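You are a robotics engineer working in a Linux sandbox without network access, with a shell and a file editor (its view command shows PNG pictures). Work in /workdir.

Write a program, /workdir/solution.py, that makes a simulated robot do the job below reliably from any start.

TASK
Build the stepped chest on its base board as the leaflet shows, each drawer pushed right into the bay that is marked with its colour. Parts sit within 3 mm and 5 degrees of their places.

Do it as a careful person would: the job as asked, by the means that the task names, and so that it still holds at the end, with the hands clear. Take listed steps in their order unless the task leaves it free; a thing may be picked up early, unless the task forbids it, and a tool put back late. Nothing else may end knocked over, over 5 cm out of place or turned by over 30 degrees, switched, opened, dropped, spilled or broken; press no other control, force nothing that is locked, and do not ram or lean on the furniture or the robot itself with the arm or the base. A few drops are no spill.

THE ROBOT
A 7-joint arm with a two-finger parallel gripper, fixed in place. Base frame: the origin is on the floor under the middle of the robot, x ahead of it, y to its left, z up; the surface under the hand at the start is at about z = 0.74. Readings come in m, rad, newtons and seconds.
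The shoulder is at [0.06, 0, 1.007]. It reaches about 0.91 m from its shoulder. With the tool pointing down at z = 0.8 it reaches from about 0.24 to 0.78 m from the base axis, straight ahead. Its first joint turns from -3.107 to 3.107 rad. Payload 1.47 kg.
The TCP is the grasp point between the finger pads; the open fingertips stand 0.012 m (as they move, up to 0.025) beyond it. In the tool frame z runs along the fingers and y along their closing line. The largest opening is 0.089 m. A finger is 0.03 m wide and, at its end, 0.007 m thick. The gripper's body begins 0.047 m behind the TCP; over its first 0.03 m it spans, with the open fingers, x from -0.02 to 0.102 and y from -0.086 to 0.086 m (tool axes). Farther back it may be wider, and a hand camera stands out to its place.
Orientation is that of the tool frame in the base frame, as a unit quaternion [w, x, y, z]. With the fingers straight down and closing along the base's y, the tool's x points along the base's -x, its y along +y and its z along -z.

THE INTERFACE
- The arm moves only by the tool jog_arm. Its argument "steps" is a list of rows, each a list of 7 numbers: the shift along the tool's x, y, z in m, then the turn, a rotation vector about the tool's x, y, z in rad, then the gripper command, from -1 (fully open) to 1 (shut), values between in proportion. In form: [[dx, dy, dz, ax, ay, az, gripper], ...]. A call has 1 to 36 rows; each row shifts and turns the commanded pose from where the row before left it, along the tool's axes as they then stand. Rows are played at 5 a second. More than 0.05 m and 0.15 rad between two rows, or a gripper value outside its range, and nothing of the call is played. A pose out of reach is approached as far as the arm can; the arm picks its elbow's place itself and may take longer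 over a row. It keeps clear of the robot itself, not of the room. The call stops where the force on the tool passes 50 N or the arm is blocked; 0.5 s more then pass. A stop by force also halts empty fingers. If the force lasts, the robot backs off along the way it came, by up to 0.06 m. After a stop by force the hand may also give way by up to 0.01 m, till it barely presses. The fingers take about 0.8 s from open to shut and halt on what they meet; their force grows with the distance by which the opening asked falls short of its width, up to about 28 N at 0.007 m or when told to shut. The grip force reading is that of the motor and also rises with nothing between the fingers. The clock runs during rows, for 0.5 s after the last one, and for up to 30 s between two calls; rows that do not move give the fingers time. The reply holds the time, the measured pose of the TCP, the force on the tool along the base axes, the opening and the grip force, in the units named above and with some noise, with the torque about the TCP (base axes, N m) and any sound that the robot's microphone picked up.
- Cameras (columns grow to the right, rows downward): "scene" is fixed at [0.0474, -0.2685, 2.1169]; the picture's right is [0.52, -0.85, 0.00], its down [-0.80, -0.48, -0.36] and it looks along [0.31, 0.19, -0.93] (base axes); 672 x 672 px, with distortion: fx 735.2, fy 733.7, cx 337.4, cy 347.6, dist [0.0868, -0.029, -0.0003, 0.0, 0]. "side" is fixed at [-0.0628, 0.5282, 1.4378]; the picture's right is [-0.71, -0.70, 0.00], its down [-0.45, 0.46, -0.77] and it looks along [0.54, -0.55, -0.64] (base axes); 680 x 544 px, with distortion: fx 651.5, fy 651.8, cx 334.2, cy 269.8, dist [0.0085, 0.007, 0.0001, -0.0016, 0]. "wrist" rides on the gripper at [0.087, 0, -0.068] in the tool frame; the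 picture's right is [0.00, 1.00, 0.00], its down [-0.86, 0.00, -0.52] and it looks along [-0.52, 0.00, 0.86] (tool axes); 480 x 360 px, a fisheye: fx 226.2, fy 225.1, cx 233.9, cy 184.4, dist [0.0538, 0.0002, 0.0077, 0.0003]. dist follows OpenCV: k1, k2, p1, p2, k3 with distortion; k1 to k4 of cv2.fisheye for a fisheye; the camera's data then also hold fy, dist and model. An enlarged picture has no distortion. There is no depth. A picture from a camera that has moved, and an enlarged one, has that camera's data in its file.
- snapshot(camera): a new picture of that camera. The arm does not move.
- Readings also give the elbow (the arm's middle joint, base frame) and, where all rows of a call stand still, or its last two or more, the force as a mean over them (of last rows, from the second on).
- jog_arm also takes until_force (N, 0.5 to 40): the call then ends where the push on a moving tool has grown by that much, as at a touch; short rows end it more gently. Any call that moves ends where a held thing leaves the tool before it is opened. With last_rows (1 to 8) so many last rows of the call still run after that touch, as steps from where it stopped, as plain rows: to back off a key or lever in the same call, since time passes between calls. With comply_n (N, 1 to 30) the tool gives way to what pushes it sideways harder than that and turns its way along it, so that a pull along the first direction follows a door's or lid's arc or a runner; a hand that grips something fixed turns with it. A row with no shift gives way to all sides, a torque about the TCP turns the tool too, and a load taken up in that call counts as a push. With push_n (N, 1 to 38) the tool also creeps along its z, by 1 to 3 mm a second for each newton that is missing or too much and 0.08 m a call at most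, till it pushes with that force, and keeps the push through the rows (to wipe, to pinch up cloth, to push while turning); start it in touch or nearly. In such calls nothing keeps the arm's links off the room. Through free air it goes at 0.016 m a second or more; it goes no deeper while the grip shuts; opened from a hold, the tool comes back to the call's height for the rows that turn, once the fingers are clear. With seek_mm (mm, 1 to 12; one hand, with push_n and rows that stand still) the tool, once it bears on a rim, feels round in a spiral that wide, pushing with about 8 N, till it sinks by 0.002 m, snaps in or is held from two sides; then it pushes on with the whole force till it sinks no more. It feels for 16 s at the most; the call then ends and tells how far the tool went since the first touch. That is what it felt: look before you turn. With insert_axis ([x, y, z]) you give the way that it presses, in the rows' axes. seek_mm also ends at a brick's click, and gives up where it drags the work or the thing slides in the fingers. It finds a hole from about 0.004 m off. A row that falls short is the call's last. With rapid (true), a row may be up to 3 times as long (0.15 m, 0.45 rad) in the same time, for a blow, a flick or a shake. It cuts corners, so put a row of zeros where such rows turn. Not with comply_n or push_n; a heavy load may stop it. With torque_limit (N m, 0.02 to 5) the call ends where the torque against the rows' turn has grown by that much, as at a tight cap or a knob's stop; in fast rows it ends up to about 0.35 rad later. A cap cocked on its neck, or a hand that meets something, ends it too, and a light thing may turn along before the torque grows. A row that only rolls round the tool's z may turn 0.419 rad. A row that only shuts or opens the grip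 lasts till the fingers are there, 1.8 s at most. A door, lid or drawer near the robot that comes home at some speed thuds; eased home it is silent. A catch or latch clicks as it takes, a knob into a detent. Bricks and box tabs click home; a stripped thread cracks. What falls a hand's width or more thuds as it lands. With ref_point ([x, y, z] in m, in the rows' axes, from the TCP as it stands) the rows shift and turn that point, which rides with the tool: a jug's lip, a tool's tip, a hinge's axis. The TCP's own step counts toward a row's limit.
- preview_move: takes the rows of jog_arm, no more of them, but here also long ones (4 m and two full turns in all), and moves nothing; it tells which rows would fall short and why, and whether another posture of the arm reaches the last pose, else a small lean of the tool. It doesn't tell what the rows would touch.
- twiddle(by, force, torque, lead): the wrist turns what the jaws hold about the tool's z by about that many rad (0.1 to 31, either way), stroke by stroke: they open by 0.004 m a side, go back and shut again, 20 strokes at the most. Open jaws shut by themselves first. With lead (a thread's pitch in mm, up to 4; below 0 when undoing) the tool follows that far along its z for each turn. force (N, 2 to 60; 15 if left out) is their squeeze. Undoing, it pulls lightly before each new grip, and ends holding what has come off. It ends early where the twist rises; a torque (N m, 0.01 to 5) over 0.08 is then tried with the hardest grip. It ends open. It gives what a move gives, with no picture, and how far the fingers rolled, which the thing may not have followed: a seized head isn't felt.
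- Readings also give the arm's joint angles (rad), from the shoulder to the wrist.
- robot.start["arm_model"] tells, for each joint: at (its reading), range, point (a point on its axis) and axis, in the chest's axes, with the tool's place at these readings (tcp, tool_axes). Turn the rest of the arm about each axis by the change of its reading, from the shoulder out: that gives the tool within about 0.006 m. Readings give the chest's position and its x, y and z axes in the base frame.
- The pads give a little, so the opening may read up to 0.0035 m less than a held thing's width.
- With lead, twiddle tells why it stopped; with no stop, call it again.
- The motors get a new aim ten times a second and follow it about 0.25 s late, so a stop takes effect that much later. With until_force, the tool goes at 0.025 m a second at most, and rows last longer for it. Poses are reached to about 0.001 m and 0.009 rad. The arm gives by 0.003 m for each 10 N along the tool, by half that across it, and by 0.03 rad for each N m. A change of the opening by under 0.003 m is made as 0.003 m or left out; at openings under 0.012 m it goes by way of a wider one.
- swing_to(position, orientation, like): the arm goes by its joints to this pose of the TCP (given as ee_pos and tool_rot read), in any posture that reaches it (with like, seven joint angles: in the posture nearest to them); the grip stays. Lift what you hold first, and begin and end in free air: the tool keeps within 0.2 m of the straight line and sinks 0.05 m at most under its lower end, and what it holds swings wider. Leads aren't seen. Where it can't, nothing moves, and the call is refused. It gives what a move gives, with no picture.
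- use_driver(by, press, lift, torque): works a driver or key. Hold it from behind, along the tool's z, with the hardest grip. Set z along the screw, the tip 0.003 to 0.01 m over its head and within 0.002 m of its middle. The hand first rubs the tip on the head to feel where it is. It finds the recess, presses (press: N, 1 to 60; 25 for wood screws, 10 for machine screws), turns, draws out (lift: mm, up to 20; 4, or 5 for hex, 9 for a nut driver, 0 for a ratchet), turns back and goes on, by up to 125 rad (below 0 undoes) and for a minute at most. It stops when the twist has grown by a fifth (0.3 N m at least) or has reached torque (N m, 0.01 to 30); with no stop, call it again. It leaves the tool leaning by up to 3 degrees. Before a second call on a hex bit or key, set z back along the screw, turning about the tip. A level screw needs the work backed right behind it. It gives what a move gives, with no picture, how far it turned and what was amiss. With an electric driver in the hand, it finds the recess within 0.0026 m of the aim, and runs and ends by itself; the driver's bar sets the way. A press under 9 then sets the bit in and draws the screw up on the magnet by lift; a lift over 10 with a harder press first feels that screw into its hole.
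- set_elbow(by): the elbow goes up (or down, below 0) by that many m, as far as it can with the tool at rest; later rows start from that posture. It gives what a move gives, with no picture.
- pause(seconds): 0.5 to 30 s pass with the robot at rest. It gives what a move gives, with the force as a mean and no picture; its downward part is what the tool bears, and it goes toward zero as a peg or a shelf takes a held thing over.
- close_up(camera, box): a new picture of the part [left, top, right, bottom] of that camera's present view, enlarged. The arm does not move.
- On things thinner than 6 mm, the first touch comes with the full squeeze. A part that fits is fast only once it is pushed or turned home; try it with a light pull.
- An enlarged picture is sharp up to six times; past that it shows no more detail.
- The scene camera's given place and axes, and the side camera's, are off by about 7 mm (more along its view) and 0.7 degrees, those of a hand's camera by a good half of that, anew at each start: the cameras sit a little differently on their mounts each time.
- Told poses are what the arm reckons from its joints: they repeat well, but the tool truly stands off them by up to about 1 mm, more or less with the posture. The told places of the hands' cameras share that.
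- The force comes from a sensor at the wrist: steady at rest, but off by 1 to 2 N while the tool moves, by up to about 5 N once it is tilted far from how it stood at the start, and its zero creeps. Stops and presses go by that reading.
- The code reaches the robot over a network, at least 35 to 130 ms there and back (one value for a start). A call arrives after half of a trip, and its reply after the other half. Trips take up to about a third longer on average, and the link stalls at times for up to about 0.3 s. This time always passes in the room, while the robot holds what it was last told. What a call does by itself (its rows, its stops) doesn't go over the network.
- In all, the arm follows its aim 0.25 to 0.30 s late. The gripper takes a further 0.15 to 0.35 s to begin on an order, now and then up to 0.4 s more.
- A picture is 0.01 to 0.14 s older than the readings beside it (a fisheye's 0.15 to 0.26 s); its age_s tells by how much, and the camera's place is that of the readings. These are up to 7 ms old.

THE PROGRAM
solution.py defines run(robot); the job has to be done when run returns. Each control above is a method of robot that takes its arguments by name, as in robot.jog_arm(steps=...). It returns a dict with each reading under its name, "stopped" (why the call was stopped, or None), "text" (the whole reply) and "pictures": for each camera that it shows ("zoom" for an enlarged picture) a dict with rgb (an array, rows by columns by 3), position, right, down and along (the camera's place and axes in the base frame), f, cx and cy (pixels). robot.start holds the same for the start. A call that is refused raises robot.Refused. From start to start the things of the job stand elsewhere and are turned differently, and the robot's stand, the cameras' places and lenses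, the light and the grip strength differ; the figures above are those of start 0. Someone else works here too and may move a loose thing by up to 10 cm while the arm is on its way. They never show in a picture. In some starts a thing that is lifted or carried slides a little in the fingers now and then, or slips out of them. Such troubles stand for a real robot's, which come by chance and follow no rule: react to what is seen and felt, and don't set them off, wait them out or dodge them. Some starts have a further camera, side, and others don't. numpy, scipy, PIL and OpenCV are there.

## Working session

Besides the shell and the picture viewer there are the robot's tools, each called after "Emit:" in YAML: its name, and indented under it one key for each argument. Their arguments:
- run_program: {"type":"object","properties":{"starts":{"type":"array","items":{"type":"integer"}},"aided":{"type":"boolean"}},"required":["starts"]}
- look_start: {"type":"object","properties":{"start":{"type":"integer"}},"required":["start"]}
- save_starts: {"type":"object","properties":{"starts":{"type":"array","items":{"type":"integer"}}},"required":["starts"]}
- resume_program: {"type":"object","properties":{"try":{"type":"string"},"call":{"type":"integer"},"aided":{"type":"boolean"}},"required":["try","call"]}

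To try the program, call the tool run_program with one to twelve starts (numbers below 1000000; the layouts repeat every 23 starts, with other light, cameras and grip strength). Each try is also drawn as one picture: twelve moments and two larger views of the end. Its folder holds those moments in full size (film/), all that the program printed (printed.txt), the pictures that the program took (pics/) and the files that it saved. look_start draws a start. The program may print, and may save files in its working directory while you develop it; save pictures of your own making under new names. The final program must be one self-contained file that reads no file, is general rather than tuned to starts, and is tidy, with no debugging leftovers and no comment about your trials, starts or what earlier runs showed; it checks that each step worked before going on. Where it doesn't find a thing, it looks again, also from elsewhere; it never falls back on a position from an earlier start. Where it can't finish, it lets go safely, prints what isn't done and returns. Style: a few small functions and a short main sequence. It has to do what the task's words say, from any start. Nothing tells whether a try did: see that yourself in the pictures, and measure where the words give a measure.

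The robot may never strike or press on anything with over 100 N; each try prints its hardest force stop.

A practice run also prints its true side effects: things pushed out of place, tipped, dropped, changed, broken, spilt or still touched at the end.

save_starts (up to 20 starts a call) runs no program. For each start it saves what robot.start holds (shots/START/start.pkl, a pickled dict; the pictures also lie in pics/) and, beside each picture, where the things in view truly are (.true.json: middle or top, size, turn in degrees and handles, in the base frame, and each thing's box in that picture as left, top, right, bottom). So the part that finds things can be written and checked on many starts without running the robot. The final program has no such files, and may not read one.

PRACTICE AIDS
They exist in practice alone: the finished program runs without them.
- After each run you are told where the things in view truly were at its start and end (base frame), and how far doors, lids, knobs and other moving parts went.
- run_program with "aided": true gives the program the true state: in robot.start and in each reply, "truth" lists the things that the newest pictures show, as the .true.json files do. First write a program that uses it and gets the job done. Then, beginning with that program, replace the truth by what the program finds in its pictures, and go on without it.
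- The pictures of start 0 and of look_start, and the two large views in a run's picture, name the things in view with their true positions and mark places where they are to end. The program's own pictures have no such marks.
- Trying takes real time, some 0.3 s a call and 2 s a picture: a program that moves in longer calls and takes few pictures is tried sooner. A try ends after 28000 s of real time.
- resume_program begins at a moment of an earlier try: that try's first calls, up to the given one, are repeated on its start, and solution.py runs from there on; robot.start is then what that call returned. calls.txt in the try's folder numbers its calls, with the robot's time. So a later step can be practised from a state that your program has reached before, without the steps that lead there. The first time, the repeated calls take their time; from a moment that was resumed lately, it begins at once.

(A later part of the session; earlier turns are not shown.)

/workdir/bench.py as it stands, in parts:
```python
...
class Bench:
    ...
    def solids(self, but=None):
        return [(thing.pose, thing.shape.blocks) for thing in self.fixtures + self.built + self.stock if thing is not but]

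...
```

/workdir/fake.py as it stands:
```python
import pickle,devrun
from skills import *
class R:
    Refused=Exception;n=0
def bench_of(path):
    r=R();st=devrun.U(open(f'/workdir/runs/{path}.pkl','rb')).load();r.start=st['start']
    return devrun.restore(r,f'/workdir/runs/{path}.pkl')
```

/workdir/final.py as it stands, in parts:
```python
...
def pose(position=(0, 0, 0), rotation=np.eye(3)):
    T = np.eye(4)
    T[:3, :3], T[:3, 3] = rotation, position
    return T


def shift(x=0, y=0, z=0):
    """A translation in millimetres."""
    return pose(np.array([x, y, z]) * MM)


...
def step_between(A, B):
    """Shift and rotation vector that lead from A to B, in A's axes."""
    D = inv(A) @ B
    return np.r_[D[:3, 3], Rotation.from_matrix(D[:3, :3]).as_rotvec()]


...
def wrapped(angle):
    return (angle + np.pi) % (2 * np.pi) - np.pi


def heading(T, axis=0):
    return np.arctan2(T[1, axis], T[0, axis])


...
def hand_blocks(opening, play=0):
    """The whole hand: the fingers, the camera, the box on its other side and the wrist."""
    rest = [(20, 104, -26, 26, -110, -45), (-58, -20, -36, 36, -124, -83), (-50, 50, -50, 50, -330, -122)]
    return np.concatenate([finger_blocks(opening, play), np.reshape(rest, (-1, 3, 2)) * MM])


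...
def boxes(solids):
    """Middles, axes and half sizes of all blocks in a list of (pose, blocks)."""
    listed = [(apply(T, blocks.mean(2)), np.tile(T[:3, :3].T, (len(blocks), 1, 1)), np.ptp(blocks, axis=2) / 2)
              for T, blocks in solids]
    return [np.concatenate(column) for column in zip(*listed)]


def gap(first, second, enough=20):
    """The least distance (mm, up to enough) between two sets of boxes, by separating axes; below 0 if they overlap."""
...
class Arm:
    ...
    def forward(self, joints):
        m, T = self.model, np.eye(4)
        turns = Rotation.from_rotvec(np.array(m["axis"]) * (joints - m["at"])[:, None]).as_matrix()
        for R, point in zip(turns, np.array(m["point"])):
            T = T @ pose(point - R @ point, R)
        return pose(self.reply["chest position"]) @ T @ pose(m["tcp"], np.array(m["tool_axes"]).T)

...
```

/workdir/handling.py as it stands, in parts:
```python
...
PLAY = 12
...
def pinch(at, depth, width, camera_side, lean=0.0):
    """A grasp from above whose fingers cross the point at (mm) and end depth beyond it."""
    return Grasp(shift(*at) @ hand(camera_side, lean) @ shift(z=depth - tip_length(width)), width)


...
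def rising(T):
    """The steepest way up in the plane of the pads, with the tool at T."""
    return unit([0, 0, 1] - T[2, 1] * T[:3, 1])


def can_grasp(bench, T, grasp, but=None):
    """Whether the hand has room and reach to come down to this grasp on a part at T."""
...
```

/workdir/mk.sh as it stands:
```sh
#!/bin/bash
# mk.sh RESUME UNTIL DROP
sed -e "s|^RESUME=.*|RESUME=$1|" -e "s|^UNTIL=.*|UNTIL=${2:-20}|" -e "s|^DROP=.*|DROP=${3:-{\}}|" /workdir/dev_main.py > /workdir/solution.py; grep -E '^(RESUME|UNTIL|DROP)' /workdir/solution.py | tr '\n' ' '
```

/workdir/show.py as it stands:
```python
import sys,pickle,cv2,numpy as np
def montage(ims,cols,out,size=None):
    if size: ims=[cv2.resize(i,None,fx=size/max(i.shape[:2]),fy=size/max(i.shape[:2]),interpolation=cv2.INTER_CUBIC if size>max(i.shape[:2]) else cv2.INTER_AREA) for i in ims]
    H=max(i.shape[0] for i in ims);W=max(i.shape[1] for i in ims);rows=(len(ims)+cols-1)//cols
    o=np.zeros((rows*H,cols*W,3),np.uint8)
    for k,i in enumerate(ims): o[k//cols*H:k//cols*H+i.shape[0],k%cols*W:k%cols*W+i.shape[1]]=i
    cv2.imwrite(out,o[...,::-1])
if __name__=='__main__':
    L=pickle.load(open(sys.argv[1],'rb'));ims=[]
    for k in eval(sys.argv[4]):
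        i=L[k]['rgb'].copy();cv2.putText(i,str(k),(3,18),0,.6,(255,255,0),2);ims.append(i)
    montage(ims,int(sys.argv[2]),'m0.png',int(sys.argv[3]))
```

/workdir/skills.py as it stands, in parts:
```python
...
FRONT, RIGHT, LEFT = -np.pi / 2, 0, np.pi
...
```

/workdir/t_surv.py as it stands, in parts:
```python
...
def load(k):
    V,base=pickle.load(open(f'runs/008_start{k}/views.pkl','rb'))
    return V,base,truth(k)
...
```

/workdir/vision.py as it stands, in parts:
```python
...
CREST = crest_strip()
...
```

```bash
cd /workdir; cat skills.py
```

```text
from handling import *


# ---------------------------------------------------------------- the kinds of parts

LEANS = (0, 0.18, 0.35, 0.5, 0.65, 0.8)
FRONT, RIGHT, LEFT = -np.pi / 2, 0, np.pi
UP, OUT = (0, 0, 1), (0, -1, 0)


def bay_sides(bench, place):
    """The two uprights of the bay at that place."""
    return [thing for thing in bench.built[:4] if abs((inv(place) @ thing.pose)[0, 3]) < 40 * MM]


def fit_upright(bench, part, place):
    """A leaning hand grips nearer the front, so that it clears the taller upright beside the place."""
    top = part.shape.size[Z] - 7.5
    take(bench, part, place, [pinch((0, -45 * lean, top), 18 - 6 * lean, 9, FRONT, lean) for lean in LEANS], 35)
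    insert(bench, place, [Thing("base board", BASE, bench.chest)], UP, (0, 0, -12), 12, -1.5)
    let_go(bench.arm, (0, 0, 45))


def fit_panel(bench, part, place):
    take(bench, part, place, [pinch((2, 0, part.shape.size[2]), 16, 4, RIGHT, lean) for lean in LEANS], 40)
    entry = ROOFS[max(0, BAYS.index(part.place[0]) - 1)]
    insert(bench, place, bay_sides(bench, place), UP, (0, 0, 0), entry, -1.5, (0, 45, 0))
    let_go(bench.arm, (0, 0, 45))


def fit_crest(bench, part, place):
    grasps = [pinch((0, 0, 23), 13 - 8 * lean, 6, side, lean) for lean in LEANS for side in (RIGHT, LEFT)]
    take(bench, part, place, grasps, 30)
    guides = [thing for thing in bench.built if thing.shape is WIDE_TOP]
    insert(bench, place, guides, UP, (0, 0, -7.5), 7.5, -1.5, (0, 30, 0))
    let_go(bench.arm, (0, 0, 45))


def fit_wide_top(bench, part, place):
    take(bench, part, place, [pinch((0, 25, 8), 7.5, 68.7, FRONT)], 25)
    insert(bench, place, bay_sides(bench, place), UP, (0, 0, 0), 7.5, -1.5)
    let_go(bench.arm, (0, 0, 45))


def press_down(bench, place):
    """Presses on a top board beside its slot, and rubs it about till it sinks if it rides on the tenon."""
    arm, tip = bench.arm, place @ pinch((10, 0, 8), 0, 0, FRONT).pose
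    arm.set_opening(0, wait=False)
    arm.go(shift(z=14) @ tip)
    arm.press((0, 0, -15), 2, 3)
    print(f"high {(arm.pose - tip)[2, 3] / MM:.1f}", end=" ")  # DEBUG
    if (arm.pose - tip)[2, 3] > 2.5 * MM:
        arm.move(rest=10, push_n=8, seek_mm=4)
        print(f"sought {(arm.pose - tip)[:3, 3] / MM}", arm.reply["stopped"], end=" ")  # DEBUG
    arm.glide((0, 0, 20), speed=10, rest=0)


def fit_narrow_top(bench, part, place):
    """The taller upright leaves no room for a finger, so the board is set down behind its place and pushed home."""
    arm = bench.arm
    take(bench, part, place, [pinch((0, 50, 8), 11, 57.8, FRONT)], 25)
    insert(bench, place @ shift(0.7, 12.5), bay_sides(bench, place), UP, (0, 0, 0), 12, 7.5, (14, 0, 0))
    let_go(arm, (0, 0, 20))
    pusher = place @ pinch((2, 46.9 + 15 - 1, 8), 10, 24, FRONT).pose
    arm.go(pusher @ shift(-23, 0, -22), rest=0)
    arm.set_opening(24)
    arm.go(pusher @ shift(-23), speed=10)
    arm.move(pusher, speed=2, until_force=3, rest=2)
    arm.go(pusher @ shift(-5), pusher @ shift(-5, 0, -30), rest=0)
    press_down(bench, place)
    arm.go(pusher @ shift(-5, 0, -45), rest=2)


def push_home(bench, part, place, face, distance):
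    """Pushes a part's point face (mm) to its place with the edges of the fingertips."""
    arm, out = bench.arm, bench.chest[:3, :3] @ OUT
    pusher = place @ corner_pinch(face, 20, FRONT, 0.25).pose
    start = shift(*out * (distance + 22)) @ pusher
    if arm.pose[2, 3] > 1.02:
        arm.set_opening(20, wait=False)
        arm.travel(start)
    arm.go(start, speed=15, rest=0)
    arm.set_opening(20)
    left = (arm.pose - pusher)[:3, 3] @ out / MM
    for force, enough in ((2.5, 1.2), (2.5, 1.2), (5, 2.5)):
        if left > enough:
            arm.press(-out * left, 3, force)
            left = (arm.pose - pusher)[:3, 3] @ out / MM
            print(f"push {left:.1f}", *[np.round(arm.reply["force"])] * bool(arm.reply["stopped"]), end=" ")  # DEBUG
    arm.go(shift(*out * (30 + max(left, 0))) @ pusher, speed=10, rest=0)
    arm.set_opening(70)
    if left > 3:
        bench.stock.insert(0, Thing(part.name, part.shape, shift(*out * left) @ place))
        raise Trouble("it does not slide home")


def sticking_out(bench, part, place):
    """How far (mm) such a part sticks out of its bay, if one lies there; it then leaves the stock."""
    for thing in bench.find(part.name):
        for T in part.shape.alike(thing.pose):
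            x, y, z, *turns = step_between(place, T) / MM
            if -62 < y < 3 and np.hypot(x, z) < 4 and np.linalg.norm(turns) < 100:
                bench.forget(thing)
                return -y
    return None


def fit_shelf(bench, part, place):
    distance = sticking_out(bench, part, place)
    if distance is None:
        distance = 20
        take(bench, part, place, [corner_pinch((0, -25.5, -2), 52.8, FRONT, 0.25)], 25)
        insert(bench, place @ shift(z=0.3), bay_sides(bench, place), OUT, (0, 39.5, 3), 80, distance)
        let_go(bench.arm, bench.chest[:3, :3] @ OUT * 25)
    push_home(bench, part, place, (0, -39.5, 1), distance)


def fit_drawer(bench, part, place):
    """The fingertips push beside the knob, at a height where the hand clears the boards above."""
    distance, lowest = sticking_out(bench, part, place), part.place[2] == 0
    if distance is None:
        distance = 40 if lowest else 25
        take(bench, part, place, [corner_pinch((0, 19, 15), 46.6, FRONT, 0.25)], 30)
        insert(bench, place @ shift(z=3), bay_sides(bench, place), OUT, (0, 78, 0), 80, distance)
        let_go(bench.arm, bench.chest[:3, :3] @ OUT * 40)
    push_home(bench, part, place, (0, 0, 28 if lowest and part.place[0] < BAYS[2] else 12), distance)


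# ---------------------------------------------------------------- the job

def offset_from(place, shape, T):
    """How far (mm) the corners of the shape at T are from their places."""
    corners = apply(place, shape.corners)
    return min(np.linalg.norm(apply(P, shape.corners) - corners, axis=1).max() for P in shape.alike(T)) / MM


def borne_out(bench, shape, place, views):
    """Whether the pictures show the shape in that place."""
    T, support = refine(views, shape, place, (0.7, 0.5, 0.3, 3, 3, 10) if shape is SHELF else (1, 1, 2, 20, 20, 20),
                        (2, 1.2, 0.7, 0.7), bench.solids())
    print(f"ok {support:.2f} {offset_from(place, shape, T):.1f}", end=" ")  # DEBUG
    needed = 0.85 if shape in (NARROW_TOP, WIDE_TOP) else FAMILIAR if len(views) > 1 else LIKELY
    return support > needed and offset_from(place, shape, T) < 3


def in_place(bench, part, place):
    """Looks whether the part sits in its place, in doubt from all sides; a drawer is told by the colour of its front."""
    view = bench.eye.look(apply(place, part.shape.corners), 10)
    if part.shape is DRAWER:
        differences = np.linalg.norm(bench.marks - colour_along([view], place, (-20, 0, 8), (20, 0, 8)), axis=1)
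        print(differences.round(), end="")  # DEBUG
        return DRAWER_NAMES[differences.argmin()] == part.name
    return (borne_out(bench, part.shape, place, [view])
            or borne_out(bench, part.shape, place, bench.close_views(part.shape, place)))


def already_there(bench, part, place):
    """Whether a part that got away has dropped right into its place; it then leaves the stock."""
    for thing in bench.find(part.name):
        if offset_from(place, part.shape, thing.pose) < 2.5:
            bench.forget(thing)
            return True
    return False


def back_off(bench):
    """After a mishap: puts down what is still held, or takes the empty fingers away and looks round there."""
    arm = bench.arm
    bench.last_seen = arm.pose[:3, 3]
    if arm.holding:
        return unload(bench, neatly=arm.dice.random() < 0.7)
    arm.set_opening(arm.opening + 8)
    arm.move(arm.aim @ shift(z=-30), speed=10, until_force=10)
    arm.set_opening(FULL_OPENING, wait=False)
    bench.hunt(bench.last_seen, SURE)


def try_to_fit(bench, part, place):
    """Returns whether the part is then seen in its place; if not, it is looked for from all sides."""
    part.fit(bench, part, place)
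    if in_place(bench, part, place):
        return True
    print(f"\n!! {part.name}: not seen in place @{bench.arm.robot.n}  ", end=" ")  # DEBUG
    back_off(bench)
    if bench.lacks(part.name):
        bench.examine(part.name, part.shape, place)
    return False


def fit(bench, part):
    """Fits one part, and tries again from wherever it has got to if that goes wrong."""
    place, trouble = bench.chest @ shift(*part.place), None
    for _ in range(12):
        try:
            if trouble:
                back_off(bench)
            trouble = None
            if already_there(bench, part, place) or try_to_fit(bench, part, place):
                bench.wanted.remove(part)
                bench.built.append(Thing(part.name, part.shape, place))
                return
        except (Trouble, bench.arm.robot.Refused) as reason:
            trouble = reason
            print(f"\n!! {part.name}: {trouble} @{bench.arm.robot.n} w{bench.arm.opening:.1f}", (apply(inv(bench.chest), bench.arm.pose[:3, 3]) * 1e3).round(), end=" ")  # DEBUG
    raise Lost(trouble or "it is not seen in its place")


PLAN = [Part(name, shape, (x, 0, 0), fit_upright) for (name, shape), x in zip(UPRIGHTS.items(), COLUMNS)]
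PLAN += [Part(name, shape, (x, 37.3, 0), fit_panel) for (name, shape), x in zip(PANELS.items(), BAYS)]
PLAN += [Part("narrow top board", NARROW_TOP, (BAYS[bay] + 5.55, 0, ROOFS[bay]), fit_narrow_top) for bay in (2, 1)]
PLAN += [Part("wide top board", WIDE_TOP, (BAYS[0], 0, ROOFS[0]), fit_wide_top)]
PLAN += [Part("shelf board", SHELF, (BAYS[bay], -4.5, ROOFS[level]), fit_shelf) for bay, level in ((0, 2), (0, 1), (1, 2))]
PLAN += [Part(name, DRAWER, (BAYS[bay], -42.7, z), fit_drawer)
         for bay, name in enumerate(DRAWER_NAMES) for z in FLOORS[:3 - bay]]
PLAN += [Part("crest strip", CREST, (BAYS[0], 28, ROOFS[0] + 8), fit_crest)]


def finish(bench):
    """Puts down what the hand still holds and takes the hand clear."""
    arm = bench.arm
    with suppress(Trouble, Lost, arm.robot.Refused):
        if arm.holding:
            unload(bench, neatly=False)
    with suppress(Trouble, arm.robot.Refused):
        if arm.holding:
            arm.glide((0, 0, -300), speed=5, until_force=4)
            let_go(arm, (0, 0, 30))
        arm.travel(pose([0.42, 0, 1.1]) @ hand(0))


def run(robot):
    bench = Bench(Arm(robot), PLAN)
    try:
        bench.take_stock()
        for part in PLAN:
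            fit(bench, part)
    except (Trouble, Lost, robot.Refused) as reason:
        print(f"Stopped at the {bench.wanted[0].name}: {reason}.")
        print("Not fitted:", ", ".join(part.name for part in bench.wanted))
    finish(bench)
```

```bash
cd /workdir; ./mk.sh None 0; cat bench.py; ls runs/043_start16; cat runs/043_start16/printed.txt
```

```text
RESUME=None UNTIL=0 DROP={} from collections import namedtuple
from itertools import chain, islice, product
from scipy.optimize import linear_sum_assignment
from hunt import *


# ---------------------------------------------------------------- the bench

Part = namedtuple("Part", "name shape place fit")
Thing = namedtuple("Thing", "name shape pose")
SURE, FAMILIAR, LIKELY = 0.78, 0.7, 0.6  # the support needed for a new place, for a known one, and at the least
CHEST_ROOM = np.array([[(-105, 105), (-66, 54), (-2, 200)]]) * MM
DRAWER_ROOM = np.array([[(-38, 38), (-112, 0), (0, 100)]]) * MM
DRAWER_NAMES = ("left bay drawer", "middle bay drawer", "right bay drawer")
RAILS = ((TOP_RAILS, {"wide top board": WIDE_TOP, "narrow top board": NARROW_TOP}), (SHELF_RAILS, {"shelf board": SHELF}))
RACKS = ((UPRIGHT_RACK, (-75, -25, 25, 75), UPRIGHTS),
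         (PANEL_RACK, (-105, -35, 35, 105), {**PANELS, "crest strip": CREST}))


def rests_on(holder, thing):
    """Whether the thing's middle is over that rack or those rails."""
    return (abs(apply(inv(holder.pose) @ thing.pose, thing.shape.middle)[:2]) < holder.shape.size[:2] * MM).all()


class Bench:
    """What is known of the bench: the fixtures, the chest so far, the loose parts and the part in the hand."""

    def __init__(self, arm, plan):
        self.arm, self.eye = arm, Eye(arm)
        self.wanted, self.fixtures, self.built, self.stock = list(plan), [], [], []
        self.homes, self.spots, self.marks, self.failed = [], [], [], []
        self.chest = self.floor = self.last_seen = self.load = None

    def solids(self, but=None):
        return [(thing.pose, thing.shape.blocks) for thing in self.fixtures + self.built + self.stock if thing is not but]

    def in_the_way(self, shape, T):
        """Whether the shape at T lies on the base board, or before the bay into which the next part slides."""
        part = self.wanted[0]
        room = [(self.chest, CHEST_ROOM)] + [(self.chest @ shift(*part.place), DRAWER_ROOM)] * (part.shape is DRAWER)
        return gap(boxes([(T, shape.blocks)]), boxes(room)) < 0

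    def lacks(self, name):
        return [part.name for part in self.wanted].count(name) > [thing.name for thing in self.stock].count(name)

    def lacking(self):
        return {part.name: part.shape for part in self.wanted if self.lacks(part.name)}

    def forget(self, thing):
        self.stock = [other for other in self.stock if other is not thing]

    def vacant(self, shape, T):
        """Whether the middle of the shape lies outside the base board and the loose parts that are known."""
        for _, other, P in [Thing("base board", BASE, self.chest)] + self.stock:
            offset = apply(inv(P) @ T, shape.middle) - other.middle
            if (abs(offset) < np.ptp(other.corners, axis=0) / 2 + 10 * MM)[:2].all():
                return False
        return True

    def candidates(self, views, shape, count):
        found = search(views, shape, self.floor, self.chest[:2, 3], np.array([0.37, 0.62]), count, 2 * MM)
        return ((score, T) for score, T in found if self.vacant(shape, T))

    def drawer_name(self, views, T):
        """The name of the bay whose mark has the colour of this drawer's front, or None."""
        faces = np.array([[(-18, 3, 37), (18, 3, 37)], [(-18, 3, 0), (18, 3, 0)], [(-18, 0, 30), (18, 0, 30)],
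                          [(-23.2, 3, 5), (-23.2, 3, 32)], [(23.2, 3, 5), (23.2, 3, 32)]])
        uppermost = faces[(faces.mean(1) @ T[2, :3]).argmax()]
        differences = np.linalg.norm(self.marks - colour_along(views, T, *uppermost), axis=1)
        return DRAWER_NAMES[differences.argmin()] if differences.min() < 4 else None

    def stock_drawers(self, views):
        fits = [refine(views, DRAWER, T @ flip, FLAT, (4, 3, 2, 1.2, 1.2)) for _, T in self.candidates(views, DRAWER, 20)
                for flip in (np.eye(4), shift(y=83.5) @ turn(z=np.pi))]
        for T, support in sorted(fits, key=lambda fit: -fit[1]):
            name = self.drawer_name(views, T)
            if support > 0.45 and self.lacks(name) and self.vacant(DRAWER, T):
                self.stock.append(Thing(name, DRAWER, T))
                self.spots.append(apply(T, [0, 32 * MM, 0]))

    def stock_rails(self, views, rails, shapes):
        """Finds the boards of these kinds, in doubt with a closer look, and from them the rails that they lie on."""
        def fitted(pictures, T):
            return best_of(refine(pictures, shape, P, FLAT, (4, 3, 2, 1.2, 1.2)) for P in shape.turned(T, (Z,)))
        for name, shape in shapes.items():
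            for score, T in self.candidates(views, shape, 12):
                if score > 0.55 and self.lacks(name):
                    T, support = fitted(views, T)
                    print(name[:6], f"{score:.2f} {support:.2f}", end=" ")  # DEBUG
                    if support < 0.75:
                        T, support = fitted(self.close_views(shape, T), T)
                        print(f"close {support:.2f}", end=" ")  # DEBUG
                    if support > 0.7:
                        self.stock.append(Thing(name, shape, T))
        if not any(map(self.lacks, shapes)):
            first, *others = [thing.pose for thing in self.stock if thing.name in shapes]
            along = [0] + [(inv(first) @ T)[0, 3] / MM for T in others]
            self.fixtures.append(Thing("holder", rails, first @ shift((min(along) + max(along)) / 2, 0, -20.3)))

    def stock_rack(self, views, rack, slots, shapes):
        """Finds a rack, looks at it from two sides and tells which part stands in which slot."""
        space = box_corners([(slots[0] - 30, slots[-1] + 30), (-45, 45), (10, 140)]) * MM
        for _, T in self.candidates(views, rack, 3):
            T, close = refine(views, rack, T, FLAT, (4, 3, 2, 1.2, 1.2))[0], []
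            for side in (-0.5, 0.5):
                target, facing = apply(T, [0, 0, 0.06]), heading(T) + np.pi / 2
                stands = [self.eye.viewpoint(target, distance, hand(facing + share * side, lean), 0.2)
                          for share, distance, lean in ((1, 0.3, -0.7), (1, 0.34, -0.9), (0.5, 0.38, -1), (-0.3, 0.38, -1))]
                self.arm.travel(next(filter(self.arm.reaches, stands), stands[0]))
                close.append(self.eye.look(apply(T, space), 0))
            T, _ = refine(close, rack, T, FLAT, (6, 4, 3, 2, 1.2, 1))
            fits = [[refine(close, shape, T @ shift(x, 0, shape.rest), (1.5, 1.5, 0.5, 10, 10, 10), (3, 2, 1.2, 1, 1),
                            [(T, rack.blocks)]) for x in slots] for shape in shapes.values()]
            _, choice = linear_sum_assignment([[-support for _, support in row] for row in fits])
            found = [row[slot] for row, slot in zip(fits, choice)]
            print("  rack", *[f"{support:.2f}" for _, support in found], end="")  # DEBUG
            if np.mean([support for _, support in found]) > 0.55:
                self.fixtures.append(Thing("holder", rack, T))
                self.stock += [Thing(name, shape, P) for (name, shape), (P, _) in zip(shapes.items(), found)]
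                return

    def chart(self, views):
        """Notes the fixtures, the colours of the bays' marks and the bare places on the mat."""
        behind = apply(self.chest, [0.17, 0.25, 0])
        leaflet = search(views, LEAFLET, self.floor, behind, np.array([0.16, 0.4]), grain=4 * MM)[0][1]
        self.fixtures = [Thing("table", TABLE, self.chest @ shift(z=-BASE_HEIGHT)), Thing("base board", BASE, self.chest),
                         Thing("underlay", UNDERLAY, self.chest), Thing("leaflet", LEAFLET, leaflet @ turn(x=-0.45))]
        self.marks = np.array([colour_along(views, self.chest, (left + 3, -56, 0), (right - 3, -56, 0))
                               for left, right, _, _ in MARKS])
        self.spots = free_spots(views, self.chest)

    def take_stock(self):
        """Measures the base board and surveys the bench; again from other places while parts are lacking."""
        self.chest = calibrate(self.arm, self.eye)
        self.floor, self.last_seen = self.chest[2, 3] - BASE_HEIGHT * MM, self.chest[:3, 3]
        for offset in (0, 0.07, -0.07):
            views = survey(self.arm, self.eye, self.chest, offset)
            import devrun; devrun.EXTRA.append(({}, None, [*map(devrun.bare, views)], []))  # DEBUG
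            if not self.fixtures:
                self.chart(views)
            self.stock_drawers(views)
            for rails, shapes in RAILS:
                if any(map(self.lacks, shapes)):
                    self.stock_rails(views, rails, shapes)
            for rack, slots, shapes in RACKS:
                if all(map(self.lacks, shapes)):
                    with suppress(Trouble):
                        self.stock_rack(views, rack, slots, shapes)
            print("  lacks", list(self.lacking()), "spots", len(self.spots))  # DEBUG
            if not self.lacking():
                break
        self.homes = [thing for thing in self.stock if thing.shape is not DRAWER]

    def close_views(self, shape, T):
        """Pictures of the shape at T from all sides."""
        corners = apply(T, shape.corners)
        return look_around(self.arm, self.eye, corners.mean(0), np.ptp(corners, axis=0) / MM / 2 + 10)

    def laid_flat(self, views, shape, T, support):
        """The pose squarely on the mat, if T is close to that and the pictures agree; else T. Each with its support."""
        axis = abs(T[2, :3]).argmax()
        tilt = Rotation.align_vectors([0, 0, np.sign(T[2, axis])], T[:3, axis])[0].as_matrix()
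        flat = pose(apply(T, shape.middle), tilt @ T[:3, :3]) @ pose(-shape.middle)
        flat[2, 3] += self.floor - apply(flat, shape.corners)[:, 2].min()
        if abs(apply(flat, shape.corners) - apply(T, shape.corners)).max() > 4.5 * MM:
            return T, support
        upright = np.arange(3) == axis
        spread = np.r_[np.where(upright, 0.1, 3), np.where(upright, 50, 0.5)]
        flat, flat_support = refine(views, shape, flat, spread, (2, 1.2, 0.8, 0.8), self.solids(), shape.middle)
        print(f"flat {flat_support:.2f}", end=" ")  # DEBUG
        return (flat, max(support, flat_support)) if flat_support > support - 0.2 else (T, support)

    def examine(self, name, shape, T, least=LIKELY):
        """Looks from all sides at what seems to be such a part at T, and adds it to the stock if it is one."""
        views = self.close_views(shape, T)
        thin = np.eye(3)[np.ptp(shape.corners, axis=0).argmin()]
        guesses = [(1, P) for P in shape.turned(T, (X, Y, Z)) + [T @ shift(*thin * 2.5), T @ shift(*thin * -2.5)]]
        DEBUG.clear()  # DEBUG
        T, support = best_fit(views, shape, guesses, self.solids(), (3, 2, 1.2, 0.8, 0.8))
        print("exam", *[f"{entry[1]:.2f}" for entry in DEBUG], *[] if T is None else [apply(inv(self.chest) @ T, shape.middle).round(3) * 1e3, T[2, :3].round(2).tolist()], end=" ")  # DEBUG
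        if support > 0.5:
            T, support = self.laid_flat(views, shape, T, support)
        if support > least and shape is DRAWER:
            seen = self.drawer_name(views, T)
            name, support = seen or name, support - 0.2 * (seen is None)
        if support > least and self.lacks(name):
            self.stock.insert(0, Thing(name, shape, T))

    def follow(self, holder):
        """Looks for a rack or rails that have been moved, and moves what is known to be on them along."""
        _, shape, old = holder
        riders = [thing for thing in self.stock if rests_on(holder, thing)]
        outlines = [apply(inv(old) @ thing.pose, thing.shape.corners)[:, :2] / MM for thing in riders]
        plan = shape.plan + [(*np.c_[corners.min(0), corners.max(0)].flat, 1) for corners in outlines]
        laden = Shape([], [(-170, 170, -60, 60, 0, 1)], plan, shape.plan_z)
        views, best = look_around(self.arm, self.eye, old[:3, 3], (240, 240, 25)), (0.6, None)
        for _, T in search(views, laden, self.floor, old[:2, 3], 0.3, 4):
            move = max(shape.alike(T), key=lambda P: np.trace(inv(old) @ P)) @ inv(old)
            blockers = [(move @ thing.pose, thing.shape.blocks) for thing in riders]
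            T, support = refine(views, shape, move @ old, FLAT, (6, 4, 3, 2, 1.2, 1), blockers)
            print(f"follow {support:.2f}", (T - old)[:2, 3] * 1e3, end=" ")  # DEBUG
            if support > best[0] and np.linalg.norm((T - old)[:2, 3]) < 0.14:
                best = support, T @ inv(old)
        if best[1] is not None:
            for things in (self.stock, self.homes, self.fixtures):
                things[:] = [thing._replace(pose=best[1] @ thing.pose) if thing is holder or things is not self.fixtures
                             and rests_on(holder, thing) else thing for thing in things]

    def is_gone(self, views, thing):
        return refine(views, thing.shape, thing.pose, (1, 1, 0.5, 5, 5, 8), (2, 1.5, 1.2), self.solids(thing))[1] < 0.55

    def hunt(self, point, least):
        """Looks round a point: notes what has gone from there and looks for all the parts that are lacking."""
        views = look_around(self.arm, self.eye, np.array([*point[:2], self.floor + 0.02]), (140, 140, 25))
        if len(views) < 3:
            return
        column = boxes([(pose(point), np.array([[[-0.1, 0.1], [-0.1, 0.1], [-1, 1]]]))])

        def near(things):
            return [thing for thing in things if gap(boxes([(thing.pose, thing.shape.blocks)]), column) < 0]
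        for holder in near(self.fixtures):
            if holder.name == "holder" and self.is_gone(views, holder):
                self.follow(holder)
        for thing in near(self.stock):
            if self.is_gone(views, thing):
                print("gone", thing.name, end=" ")  # DEBUG
                self.forget(thing)
                self.examine(*thing, FAMILIAR)
        expected = np.concatenate([apply(T, shape.edges) for _, shape, T in self.fixtures + self.built + self.stock])
        lines = lines_in_space(views, self.floor, self.solids(), expected)
        import devrun; devrun.EXTRA.append((self.lacking(), point, [*map(devrun.bare, views)], self.fixtures + self.built + self.stock))  # DEBUG
        for name, shape in self.lacking().items():
            guesses = [(length ** 0.3, T) for length, T in pose_guesses(lines, shape, 20)]
            T, support = best_fit(views, shape, guesses, self.solids(), (4, 2.5, 1.5, 1.2))
            print(f"hunt{len(devrun.EXTRA) - 1} {support:.2f}", end=" ")  # DEBUG
            if support > LIKELY:
                self.examine(name, shape, T, least)
        for name, shape, T in near(self.homes):
            if self.lacks(name) and gap(boxes([(T, shape.core)]), boxes(self.solids())) > 0:
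                self.examine(name, shape, T, min(least, FAMILIAR))

    def find(self, name):
        """The loose parts of that name. Any part that is lacking is first looked for where the hand last was,
        then all over the bench, and then once more with less doubt."""
        grid = [apply(self.chest, [x, y, 0]) for x in (-0.4, -0.2, 0, 0.2, 0.4) for y in (-0.13, 0.05, 0.23)]
        points = [self.last_seen] + sorted(grid, key=lambda point: np.linalg.norm(point - self.last_seen))
        for least, point in product((SURE, LIKELY), points):
            if self.lacking():
                self.hunt(point, least)
        if self.lacking():
            raise Lost(f"the {' and the '.join(self.lacking())} could not be found")
        return [thing for thing in self.stock if thing.name == name]
calls.txt
film
film.png
pics
printed.txt
solution.py
Stopped at the crest strip: it lies where the hand cannot get at it.
Not fitted: crest strip
```

Emit:
run_program:
  starts: [16]

```text
start 16: the program ran to its end; ended at 85 s after 46 calls; force stops 0; side effects: none; picture: runs/044_start16/film.png
truly, at the start (base frame, m): tall end upright middle [0.716, 0.047, 0.819], turned -77.0 degrees; tall inner upright middle [0.739, -0.052, 0.819], turned -77.0 degrees; medium upright middle [0.705, 0.094, 0.797], turned -77.0 degrees; short upright middle [0.727, -0.002, 0.775], turned -77.0 degrees; tall back panel middle [0.666, -0.437, 0.807], turned -88.0 degrees; medium back panel middle [0.664, -0.367, 0.787], turned -88.0 degrees; short back panel middle [0.667, -0.507, 0.775], turned -88.0 degrees; wide top board middle [0.408, 0.15, 0.764], turned -83.0 degrees; narrow top board middle [0.42, 0.047, 0.764], turned -83.0 degrees; narrow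 top board middle [0.431, -0.045, 0.764], turned -83.0 degrees; crest strip middle [0.669, -0.577, 0.77], turned -88.0 degrees; blue chest drawer middle [0.555, -0.421, 0.758], turned -98.0 degrees; shelf board middle [0.529, 0.272, 0.763], turned -91.0 degrees; blue chest drawer middle [0.422, -0.32, 0.758], turned -169.0 degrees; shelf board middle [0.527, 0.187, 0.763], turned -91.0 degrees; blue chest drawer middle [0.434, -0.545, 0.758], turned -84.0 degrees
truly, at the end (base frame, m): tall end upright middle [0.716, 0.047, 0.819], turned -77.0 degrees; tall inner upright middle [0.739, -0.052, 0.819], turned -77.0 degrees; medium upright middle [0.705, 0.094, 0.797], turned -77.0 degrees; short upright middle [0.727, -0.002, 0.775], turned -77.0 degrees; tall back panel middle [0.666, -0.437, 0.807], turned -88.0 degrees; medium back panel middle [0.664, -0.367, 0.787], turned -88.0 degrees; short back panel middle [0.667, -0.507, 0.775], turned -88.0 degrees; wide top board middle [0.408, 0.15, 0.764], turned -83.0 degrees; narrow top board middle [0.42, 0.047, 0.764], turned -83.0 degrees; narrow top board middle [0.431, -0.045, 0.764], turned -83.0 degrees; crest strip middle [0.669, -0.577, 0.77], turned -88.0 degrees; blue chest drawer middle [0.555, -0.421, 0.758], turned -98.0 degrees; shelf board middle [0.529, 0.272, 0.763], turned -91.0 degrees; blue chest drawer middle [0.422, -0.32, 0.758], turned -169.0 degrees; shelf board middle [0.527, 0.187, 0.763], turned -91.0 degrees; blue chest drawer middle [0.434, -0.545, 0.758], turned -84.0 degrees
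built 0 |  [] cpu 18
```

View /workdir/runs/043_start16/film.png

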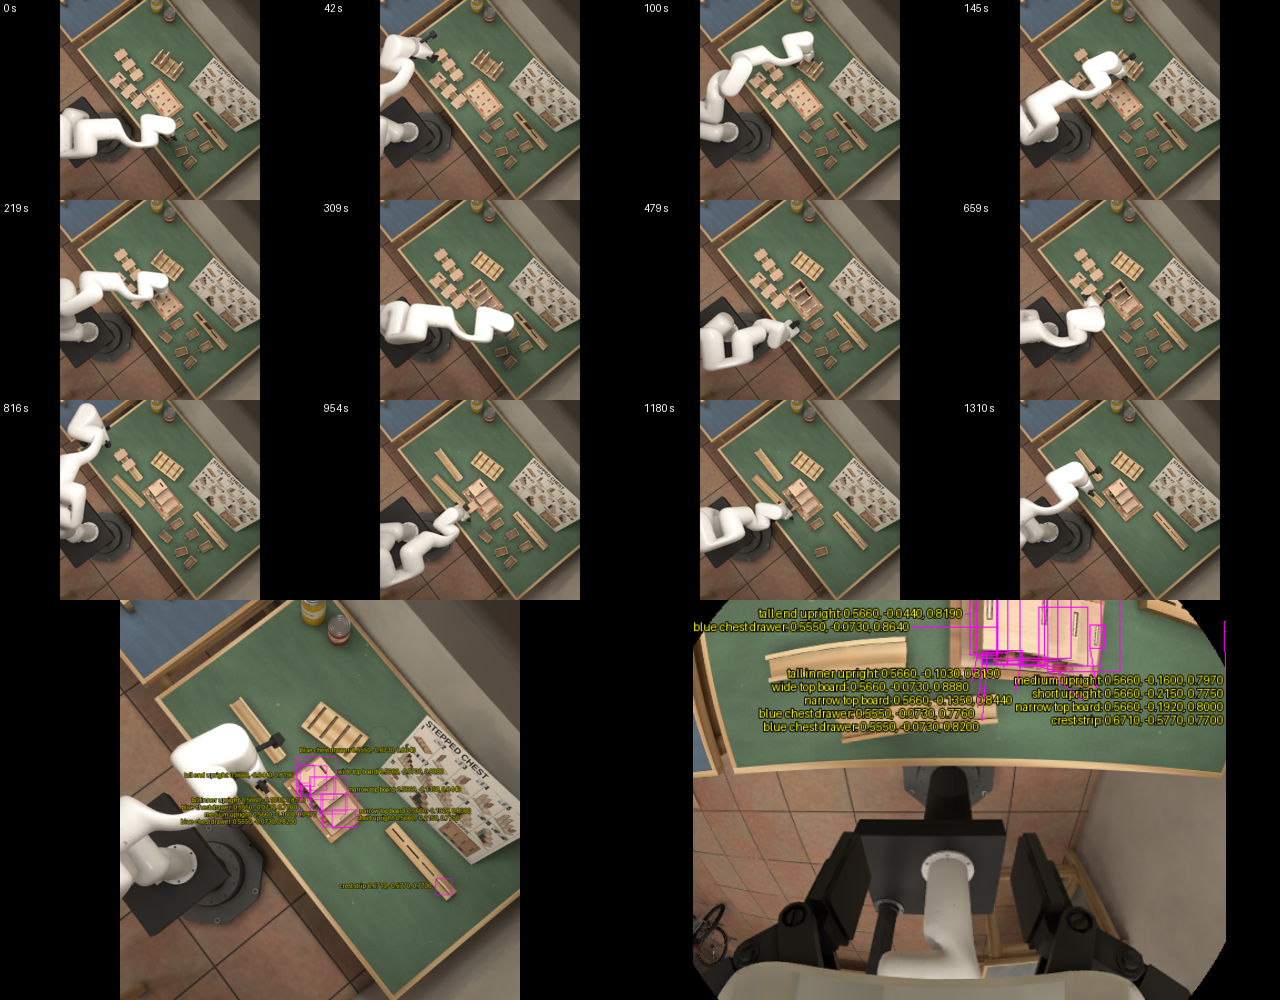

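```bash
cd /workdir; cat > t50.py <<'E'
from fake import *
b=bench_of('044_start16/cp0')
th=[t for t in b.stock if t.shape is CREST][0]
print(th.pose[:3,3], np.degrees(heading(th.pose)))
arm=b.arm
def post(T):
    import core
    def cost(q):
        miss = step_between(arm.forward(q), T)
        ends = np.maximum(0, [abs(q[6]) - 2.4, q[3] - 2.65, 0.7 - q[3], abs(q[1]) - 1.3])
        return np.r_[miss[:3] * 300, miss[3:] * 100, 2 * ends, 0.1 * q[2], 0.1 * q[4]]
    azimuth = np.arctan2(T[1, 3], T[0, 3] - 0.06)
    roll = wrapped(azimuth - heading(T))
    low, high = np.array(arm.model["range"]).T
    best=None
    for side in {np.sign(roll) or 1, 1, -1} if abs(roll) > 2.3 else (0,):
        wrist = 2.4 * side if side else roll
        seed = [azimuth - 0.7 * side, 0.2, 0.7 * side, 1.8, 0, 1.2, wrist]
        fit = least_squares(cost, seed, bounds=(low, high), max_nfev=40, ftol=1e-3)
        if best is None or fit.cost < best.cost: best = fit
    return round(np.linalg.norm(best.fun[:6]),2), best.x.round(2)
print(arm.model['range'])
others=[t for t in b.stock if t.shape is not CREST]
b.stock=[th]
for lean in (0,.35,.5,.65,.8,.95,1.1):
  for side in (RIGHT,LEFT):
    g=pinch((0,0,23),13-8*lean,6,side,lean)
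    P=th.pose@g.pose
    above = shift(*rising(P) * 50) @ P
    print(lean,round(side),can_grasp(b,th.pose,g,th), 'gap',round(gap(boxes([(P,hand_blocks(6,PLAY))]),boxes(b.solids(th))),1), post(P), post(above)[0],post(above)[1][3])
E
python3 t50.py; grep -n "close_up\|jog_arm" runs/043_start16/calls.txt | tail -3; tail -30 runs/043_start16/calls.txt | cut -c1-200
```

```text
[ 0.7 -0.6  0.8] -88.27833117446653
[[-3.05433, 3.05433], [-2.02458, 2.05949], [-3.05433, 3.05433], [-0.05236, 3.15905], [-3.05433, 3.05433], [-1.65806, 3.10669], [-3.05433, 3.05433]]
0 0 False gap 5.0 (np.float64(27.95), array([-0.8,  1.4,  0. ,  0.4, -0. ,  1.2,  0.8])) 28.75 0.4
0 3 False gap 5.0 (np.float64(27.93), array([-0.8,  1.4,  0. ,  0.4, -0. ,  1.2, -2.4])) 28.74 0.41
0.35 0 False gap 3.3 (np.float64(43.77), array([-0.9,  1.4,  0.2,  0.4,  0. ,  1.4,  0.8])) 44.69 0.4
0.35 3 False gap 3.3 (np.float64(13.88), array([-0.7,  1.4, -0.2,  0.4, -0.1,  1. , -2.2])) 14.31 0.42
0.5 0 False gap 3.0 (np.float64(50.85), array([-0.9,  1.4,  0.4,  0.4, -0. ,  1.5,  0.8])) 51.7 0.42
0.5 3 False gap 2.9 (np.float64(8.68), array([-0.6,  1.4, -0.2,  0.4, -0.2,  1. , -2.1])) 8.81 0.4
0.65 0 False gap 2.8 (np.float64(57.94), array([-1. ,  1.4,  0.5,  0.4, -0. ,  1.5,  0.8])) 58.67 0.39
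0.65 3 False gap 2.7 (np.float64(4.16), array([-0.6,  1.4, -0.4,  0.4, -0.2,  0.9, -2. ])) 3.92 0.41
0.8 0 False gap 2.7 (np.float64(64.96), array([-1. ,  1.4,  0.4,  0.4,  0.2,  1.6,  0.8])) 65.5 0.4
0.8 3 False gap -12.8 (np.float64(0.54), array([-0.5,  1.5, -0.6,  0.5, -0.1,  0.8, -1.9])) 0.15 0.53
0.95 0 False gap -1.1 (np.float64(71.77), array([-1. ,  1.4,  0.3,  0.4,  0.3,  1.6,  0.8])) 72.04 0.39
0.95 3 False gap -23.4 (np.float64(0.02), array([-0.5,  1.4, -0.4,  0.7, -0.7,  0.7, -1.6])) 0.0 0.79
1.1 0 False gap -16.9 (np.float64(78.27), array([-1. ,  1.4,  0.2,  0.4,  0.6,  1.7,  0.8])) 78.2 0.42
1.1 3 False gap -23.4 (np.float64(0.02), array([-0.4,  1.4, -0.5,  0.8, -0.9,  0.7, -1.4])) 0.0 0.88
807:807 1295.4 s close_up
808:808 1304.5 s jog_arm
810:810 1309.6 s jog_arm
781 1251.3 s close_up
782 1253.9 s jog_arm
783 1255.3 s swing_to
784 1257.3 s jog_arm
785 1262.2 s jog_arm
786 1262.3 s close_up
787 1263.4 s jog_arm
788 1265.4 s jog_arm
789 1267.4 s jog_arm
790 1269.2 s jog_arm
791 1269.3 s preview_move
792 1272.5 s jog_arm
793 1272.6 s close_up
794 1272.7 s close_up
795 1273.6 s jog_arm
796 1275.0 s jog_arm
797 1275.0 s close_up
798 1277.1 s jog_arm
799 1279.9 s jog_arm
800 1281.7 s jog_arm
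801 1283.7 s jog_arm
802 1284.5 s jog_arm
803 1286.5 s jog_arm
804 1291.7 s jog_arm
805 1293.2 s jog_arm
806 1295.4 s jog_arm
807 1295.4 s close_up
808 1304.5 s jog_arm
809 1308.3 s swing_to
810 1309.6 s jog_arm
```

```bash
cd /workdir; ls shots; cat t_surv.py | head -30; python3 - <<'E'
import json,glob,numpy as np
for d in sorted(glob.glob('shots/*'),key=lambda s:int(s.split('/')[1])):
    f=glob.glob(d+'/pics/*scene.true.json')
    if not f: continue
    t=json.load(open(f[0]))
    t=t if isinstance(t,list) else t.get('things',t)
    print(d, str(t)[:300]); break
E
```

```text
0
1
10
11
2
3
4
5
6
7
8
9
import sys,pickle,json,glob,time
from vision import *
from show import montage
np.set_printoptions(suppress=True,precision=1,linewidth=200)
def truth(k):
    tr={}
    for f in glob.glob(f'shots/{k}/pics/*.true.json'):
        for t in json.load(open(f))['things']: tr[(t['name'],tuple(t['centre']))]=t
    return list(tr.values())
def load(k):
    V,base=pickle.load(open(f'runs/008_start{k}/views.pkl','rb'))
    return V,base,truth(k)
def draw(v,items,z=1):
    im=cv2.resize(v.rgb,None,fx=z,fy=z,interpolation=cv2.INTER_CUBIC)
    for shape,T in items:
        for a,b in (v.pixels(apply(T,shape.edges))+.5)*z-.5:
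            if abs(np.r_[a,b]).max()<3000*z: cv2.line(im,tuple((a*16).astype(int)),tuple((b*16).astype(int)),(0,255,255),1,cv2.LINE_AA,4)
    return im
def near(tr,T,shape):
    c=apply(T,shape.corners.mean(0))
    t=min(tr,key=lambda t:np.linalg.norm(np.array(t['centre'])-c))
    return t['name'][:14],((c-t['centre'])*1e3).round(1),round((np.degrees(heading(T))-t['yaw']+180)%360-180,1)
if __name__=='__main__':
  for k in (0,3,5,6,8,11):
    V,base,tr=load(k);floor=base[2,3]-.018;print('start',k)
    for name,shape,n in [('narrow',NARROW_TOP,4),('wide',WIDE_TOP,2),('shelf',SHELF,5),('drawer',DRAWER,8)]:
        t0=time.process_time()
        R=search(V,shape,floor,(.55,base[1,3]),np.array([.35,.62]),n,grain=2*MM);t1=time.process_time()
        o=[]
        for s,T in R:
shots/0 [{'name': 'tall end upright', 'centre': [0.686, 0.182, 0.819], 'size': [0.009, 0.09, 0.146], 'yaw': -61.0, 'tilt': 0, 'foot_top_z': [0.746, 0.892], 'box': [302, 181, 311, 221]}, {'name': 'tall inner upright', 'centre': [0.736, 0.093, 0.819], 'size': [0.013, 0.09, 0.146], 'yaw': -61.0, 'tilt': 0, 'fo
```

```bash
cd /workdir; sed -n 1,140p vision.py
```

```text
from core import *


# ---------------------------------------------------------------- shapes (mm; x right, y to the back, z up)

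def ring(x0, x1, y0, y1, z):
    corners = [(x0, y0, z), (x1, y0, z), (x1, y1, z), (x0, y1, z)]
    return [(corners[k], corners[(k + 1) % 4]) for k in range(4)]


def posts(xs, ys, z0, z1):
    return [((x, y, z0), (x, y, z1)) for x in xs for y in ys]


def along_y(xs, y0, y1, zs):
    return [((x, y0, z), (x, y1, z)) for x in xs for z in zs]


def along_x(x0, x1, ys, zs):
    return [((x0, y, z), (x1, y, z)) for y in ys for z in zs]


class Shape:
    """edges: what is fitted to pictures; blocks: what hides and obstructs; plan: the light and dark patches seen
    from above, at plan_z; rest: its height over the mat where it is kept; twins: the axes about which half a turn
    changes nothing; handles: each block and axis across which the fingers can hold it."""

    def __init__(self, edges, blocks, plan=(), plan_z=0, rest=0, twins=(), handles=()):
        self.edges = np.array(edges, float).reshape(-1, 2, 3) * MM
        self.blocks = np.array(blocks, float).reshape(-1, 3, 2) * MM
        self.plan, self.plan_z, self.rest, self.twins, self.handles = plan, plan_z, rest, twins, handles
        self.size = self.blocks[..., 1].max(0) / MM
        self.corners = box_corners(np.c_[self.blocks[..., 0].min(0), self.blocks[..., 1].max(0)])
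        self.middle, extent = self.corners.mean(0), np.ptp(self.corners, axis=0)
        self.core = (self.middle[:, None] + np.outer(np.maximum(extent / 2 - 12.5 * MM, MM), (-1, 1)))[None]

    def turned(self, T, axes):
        """The pose T, and T after half a turn about each of these axes through the middle."""
        return [T] + [T @ pose(self.middle) @ turn(*np.eye(3)[axis] * np.pi) @ pose(-self.middle) for axis in axes]

    def alike(self, T):
        return self.turned(T, self.twins)


X, Y, Z = range(3)
COLUMNS = (-85.5, -28.5, 28.5, 85.5)
BAYS = (-57, 0, 57)
FLOORS = (0, 44.3, 88.3)
ROOFS = (126, 82, 38)
BASE_HEIGHT = 18
MARKS = [(x - 18.9, x + 6.9, -62, -50.1) for x in BAYS]


def base_board():
    holes = [(x - 4.8, x + 4.8, y - 10.3, y + 10.3) for x in COLUMNS for y in (-22, 22)]
    outline = (-107.9, 107.9, -65.9, 53.9)
    edges = [edge for box in holes + MARKS + [outline] for edge in ring(*box, 0)]
    return Shape(edges, [(*outline, -BASE_HEIGHT, 0)], [(*outline, 1)] + [(*box, -1) for box in holes + MARKS],
                 rest=BASE_HEIGHT)


def upright(height, sides, ledge):
    """sides: for each face with a panel groove (-1 left, 1 right) the heights of its shelf grooves."""
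    edges = along_y((-4.3, 4.3), -45, 34, [height]) + along_x(-4.2, 4.2, (-45, 45), [height])
    edges += along_y((-4.3, 4.3), 40, 45, [height]) + posts((-4.3, 4.3), (-45, 45), 0, height)
    edges += along_x(-4.5, 4.5, [-45], [0])
    for side, grooves in sides.items():
        edges += along_y([1.7 * side], 35, 39.6, [height]) + along_x(1.7 * side, 4.2 * side, (35, 39.6), [height])
        edges += along_y([4.5 * side], -45, 34, [z + rise for z in grooves for rise in (0, 6.6)])
        edges += along_x(1.5 * side, 4.5 * side, [-45], [z + rise for z in grooves for rise in (0, 6.6)])
        edges += posts([4.5 * side], (35, 39.6), 0, height)
    ledge_heights = (height - 44, height - 50) if ledge else ()
    edges += along_y([8.5], -35, 34, ledge_heights) + along_x(4.5, 8.5, [-35], ledge_heights)
    edges += along_x(-2.6, 2.6, (-15, 15), [height])
    for y0, y1 in ((-45, -32), (-12, 12), (32, 45)):
        edges += along_y((-4.5, 4.5), y0, y1, [0])
    edges += posts((-4.5, 4.5), (-32, -12, 12, 32), -9, 0) + posts((-2.6, 2.6), (-15, 15), height, height + 5)
    edges += along_y((-3, 3), -29, -15, [-12]) + along_y((-3, 3), 15, 29, [-12])
    edges += along_y((-1.5, 1.5), -13, 13, [height + 7.5])
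    blocks = [(-4.4, 4.4, -45, 45, 0, height), (-2.7, 2.7, -15, 15, height, height + 7.5)]
    blocks += [(-4.4, 4.4, y - 10, y + 10, -12, 0) for y in (-22, 22)]
    blocks += [(4.5, 8.5, -35, 34, height - 50, height - 44)] * ledge
    return Shape(edges, blocks, rest=18.3, handles=((0, X), (0, Z), (1, Y), (2, Y), (3, Y)))


def back_panel(height, rest):
    low, high = 2.8, height - 2.8
    edges = ring(-25.4, 25.4, -1.2, 1.2, height) + posts((-26.2, 26.2), (-2, 2), low, high)
    edges += along_y((-26.2, 26.2), -2, 2, [low]) + along_x(-26.2, 26.2, (-2, 2), (low, high))
    edges += along_x(-25.4, 25.4, (-1.2, 1.2), [0])
    blocks = [(-26.2, 26.2, -2, 2, low, high), (-25.8, 25.8, -1.6, 1.6, 0, height)]
    return Shape(edges, blocks, rest=rest, twins=(X, Y, Z), handles=((0, X), (0, Y), (1, Z)))


def crest_strip():
    arch = [(-30, 0), (-30, 13), (-20, 20), (-7, 23), (7, 23), (20, 20), (30, 13), (30, 0)]
    edges = [((a[0], y, a[1]), (b[0], y, b[1])) for a, b in zip(arch, arch[1:]) for y in (-3, 3)]
    edges += along_y((-30, 30), -3, 3, (0, 13)) + along_y((-20, 20), -3, 3, [20])
    edges += along_x(-30, -15, (-3, 3), [0]) + along_x(15, 30, (-3, 3), [0])
    edges += posts((-15, 15), (-3, 3), -5, 0) + along_x(-13.7, 13.7, (-1.8, 1.8), [-7.5])
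    blocks = [(-30, 30, -3, 3, 0, 13), (-20, 20, -3, 3, 0, 20), (-7, 7, -3, 3, -7.5, 23), (-15, 15, -3, 3, -7.5, 0)]
    blocks += [(-x, x, -3, 3, 0, z) for x, z in ((27.5, 15.5), (25, 17.2), (22.5, 19), (16, 21.3), (11.5, 22.4))]
    return Shape(edges, blocks, rest=22, twins=(Z,), handles=((0, X), (1, Y), (2, Z), (3, X)))


def top_board(half, slots, twin):
    outline = (-half, half, -46.9, 46.9)
    edges = [edge for box in [outline] + slots for z in (8, 0) for edge in ring(*box, z)]
    return Shape(edges, [(*outline, 0, 8)], [(*outline, 1)] + [(*box, -1) for box in slots], 8, 20.3,
                 twins=(twin,), handles=((0, X), (0, Z)))


def shelf_board():
    edges = along_y((-26.4, 26.4), -35.5, 35.5, (6, 0)) + along_x(-25, 25, (-39.5, 39.5), (4.8, 1.2))
    blocks = [(-26.4, 26.4, -35.5, 35.5, 0, 6), (-25.2, 25.2, -39.5, 39.5, 1.2, 4.8)]
    return Shape(edges, blocks, [(-26.4, 26.4, -39, 39, 1)], 6, 20.4, (X, Y, Z), ((0, X), (1, Y), (0, Z)))


def drawer_box():
    edges = ring(-23.3, 23.3, 0, 5.8, 36.9) + posts((-23.3, 23.3), (0, 5.8), 0, 36.9) + along_x(-23.3, 23.3, (0, 5.8), [0])
    edges += along_y((-23.3, 23.3, -19.5, 19.5), 7, 72, [31]) + along_y((-23.3, 23.3), 7, 72, [0])
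    edges += along_x(-19.5, 19.5, [72.8], [31]) + along_x(-20, 20, [78.3], (2, 29.3))
    edges += posts((-21.3, 21.3), [78.3], 2, 29.3)
    blocks = [(-23.3, 23.3, 0, 5.8, 0, 36.9), (-23.3, 23.3, 0, 75, 0, 31), (-21.3, 21.3, 0, 78.3, 2, 29.3),
              (-6.5, 6.5, -14, 0, 12, 25)]
    return Shape(edges, blocks, [(-23.3, 23.3, 6, 78, 1), (-19.5, 19.5, 6, 72.8, -1)], 31,
                 handles=((1, X), (2, Y), (1, Z)))


def rails(half):
    ridges = [(-half, half, y, y + 8) for y in (-24, 16)]
    edges = ring(*ridges[0], 20) + ring(*ridges[1], 20) + ring(-half, half, -24, 24, 0)
    blocks = [(*ridge, 0, 20) for ridge in ridges] + [(-half, half, -24, 24, 0, 10)]
    return Shape(edges, blocks, [(-half, half, -24, 24, 1)], 20, twins=(Z,))


def rack(half_length, half_depth, height, walls):
    outline = (-half_length, half_length, -half_depth, half_depth)
    edges = ring(*outline, height) + ring(*outline, 0)
    return Shape(edges, [(*wall, 0, height) for wall in walls], [(*outline, 1)], height, twins=(Z,))
```

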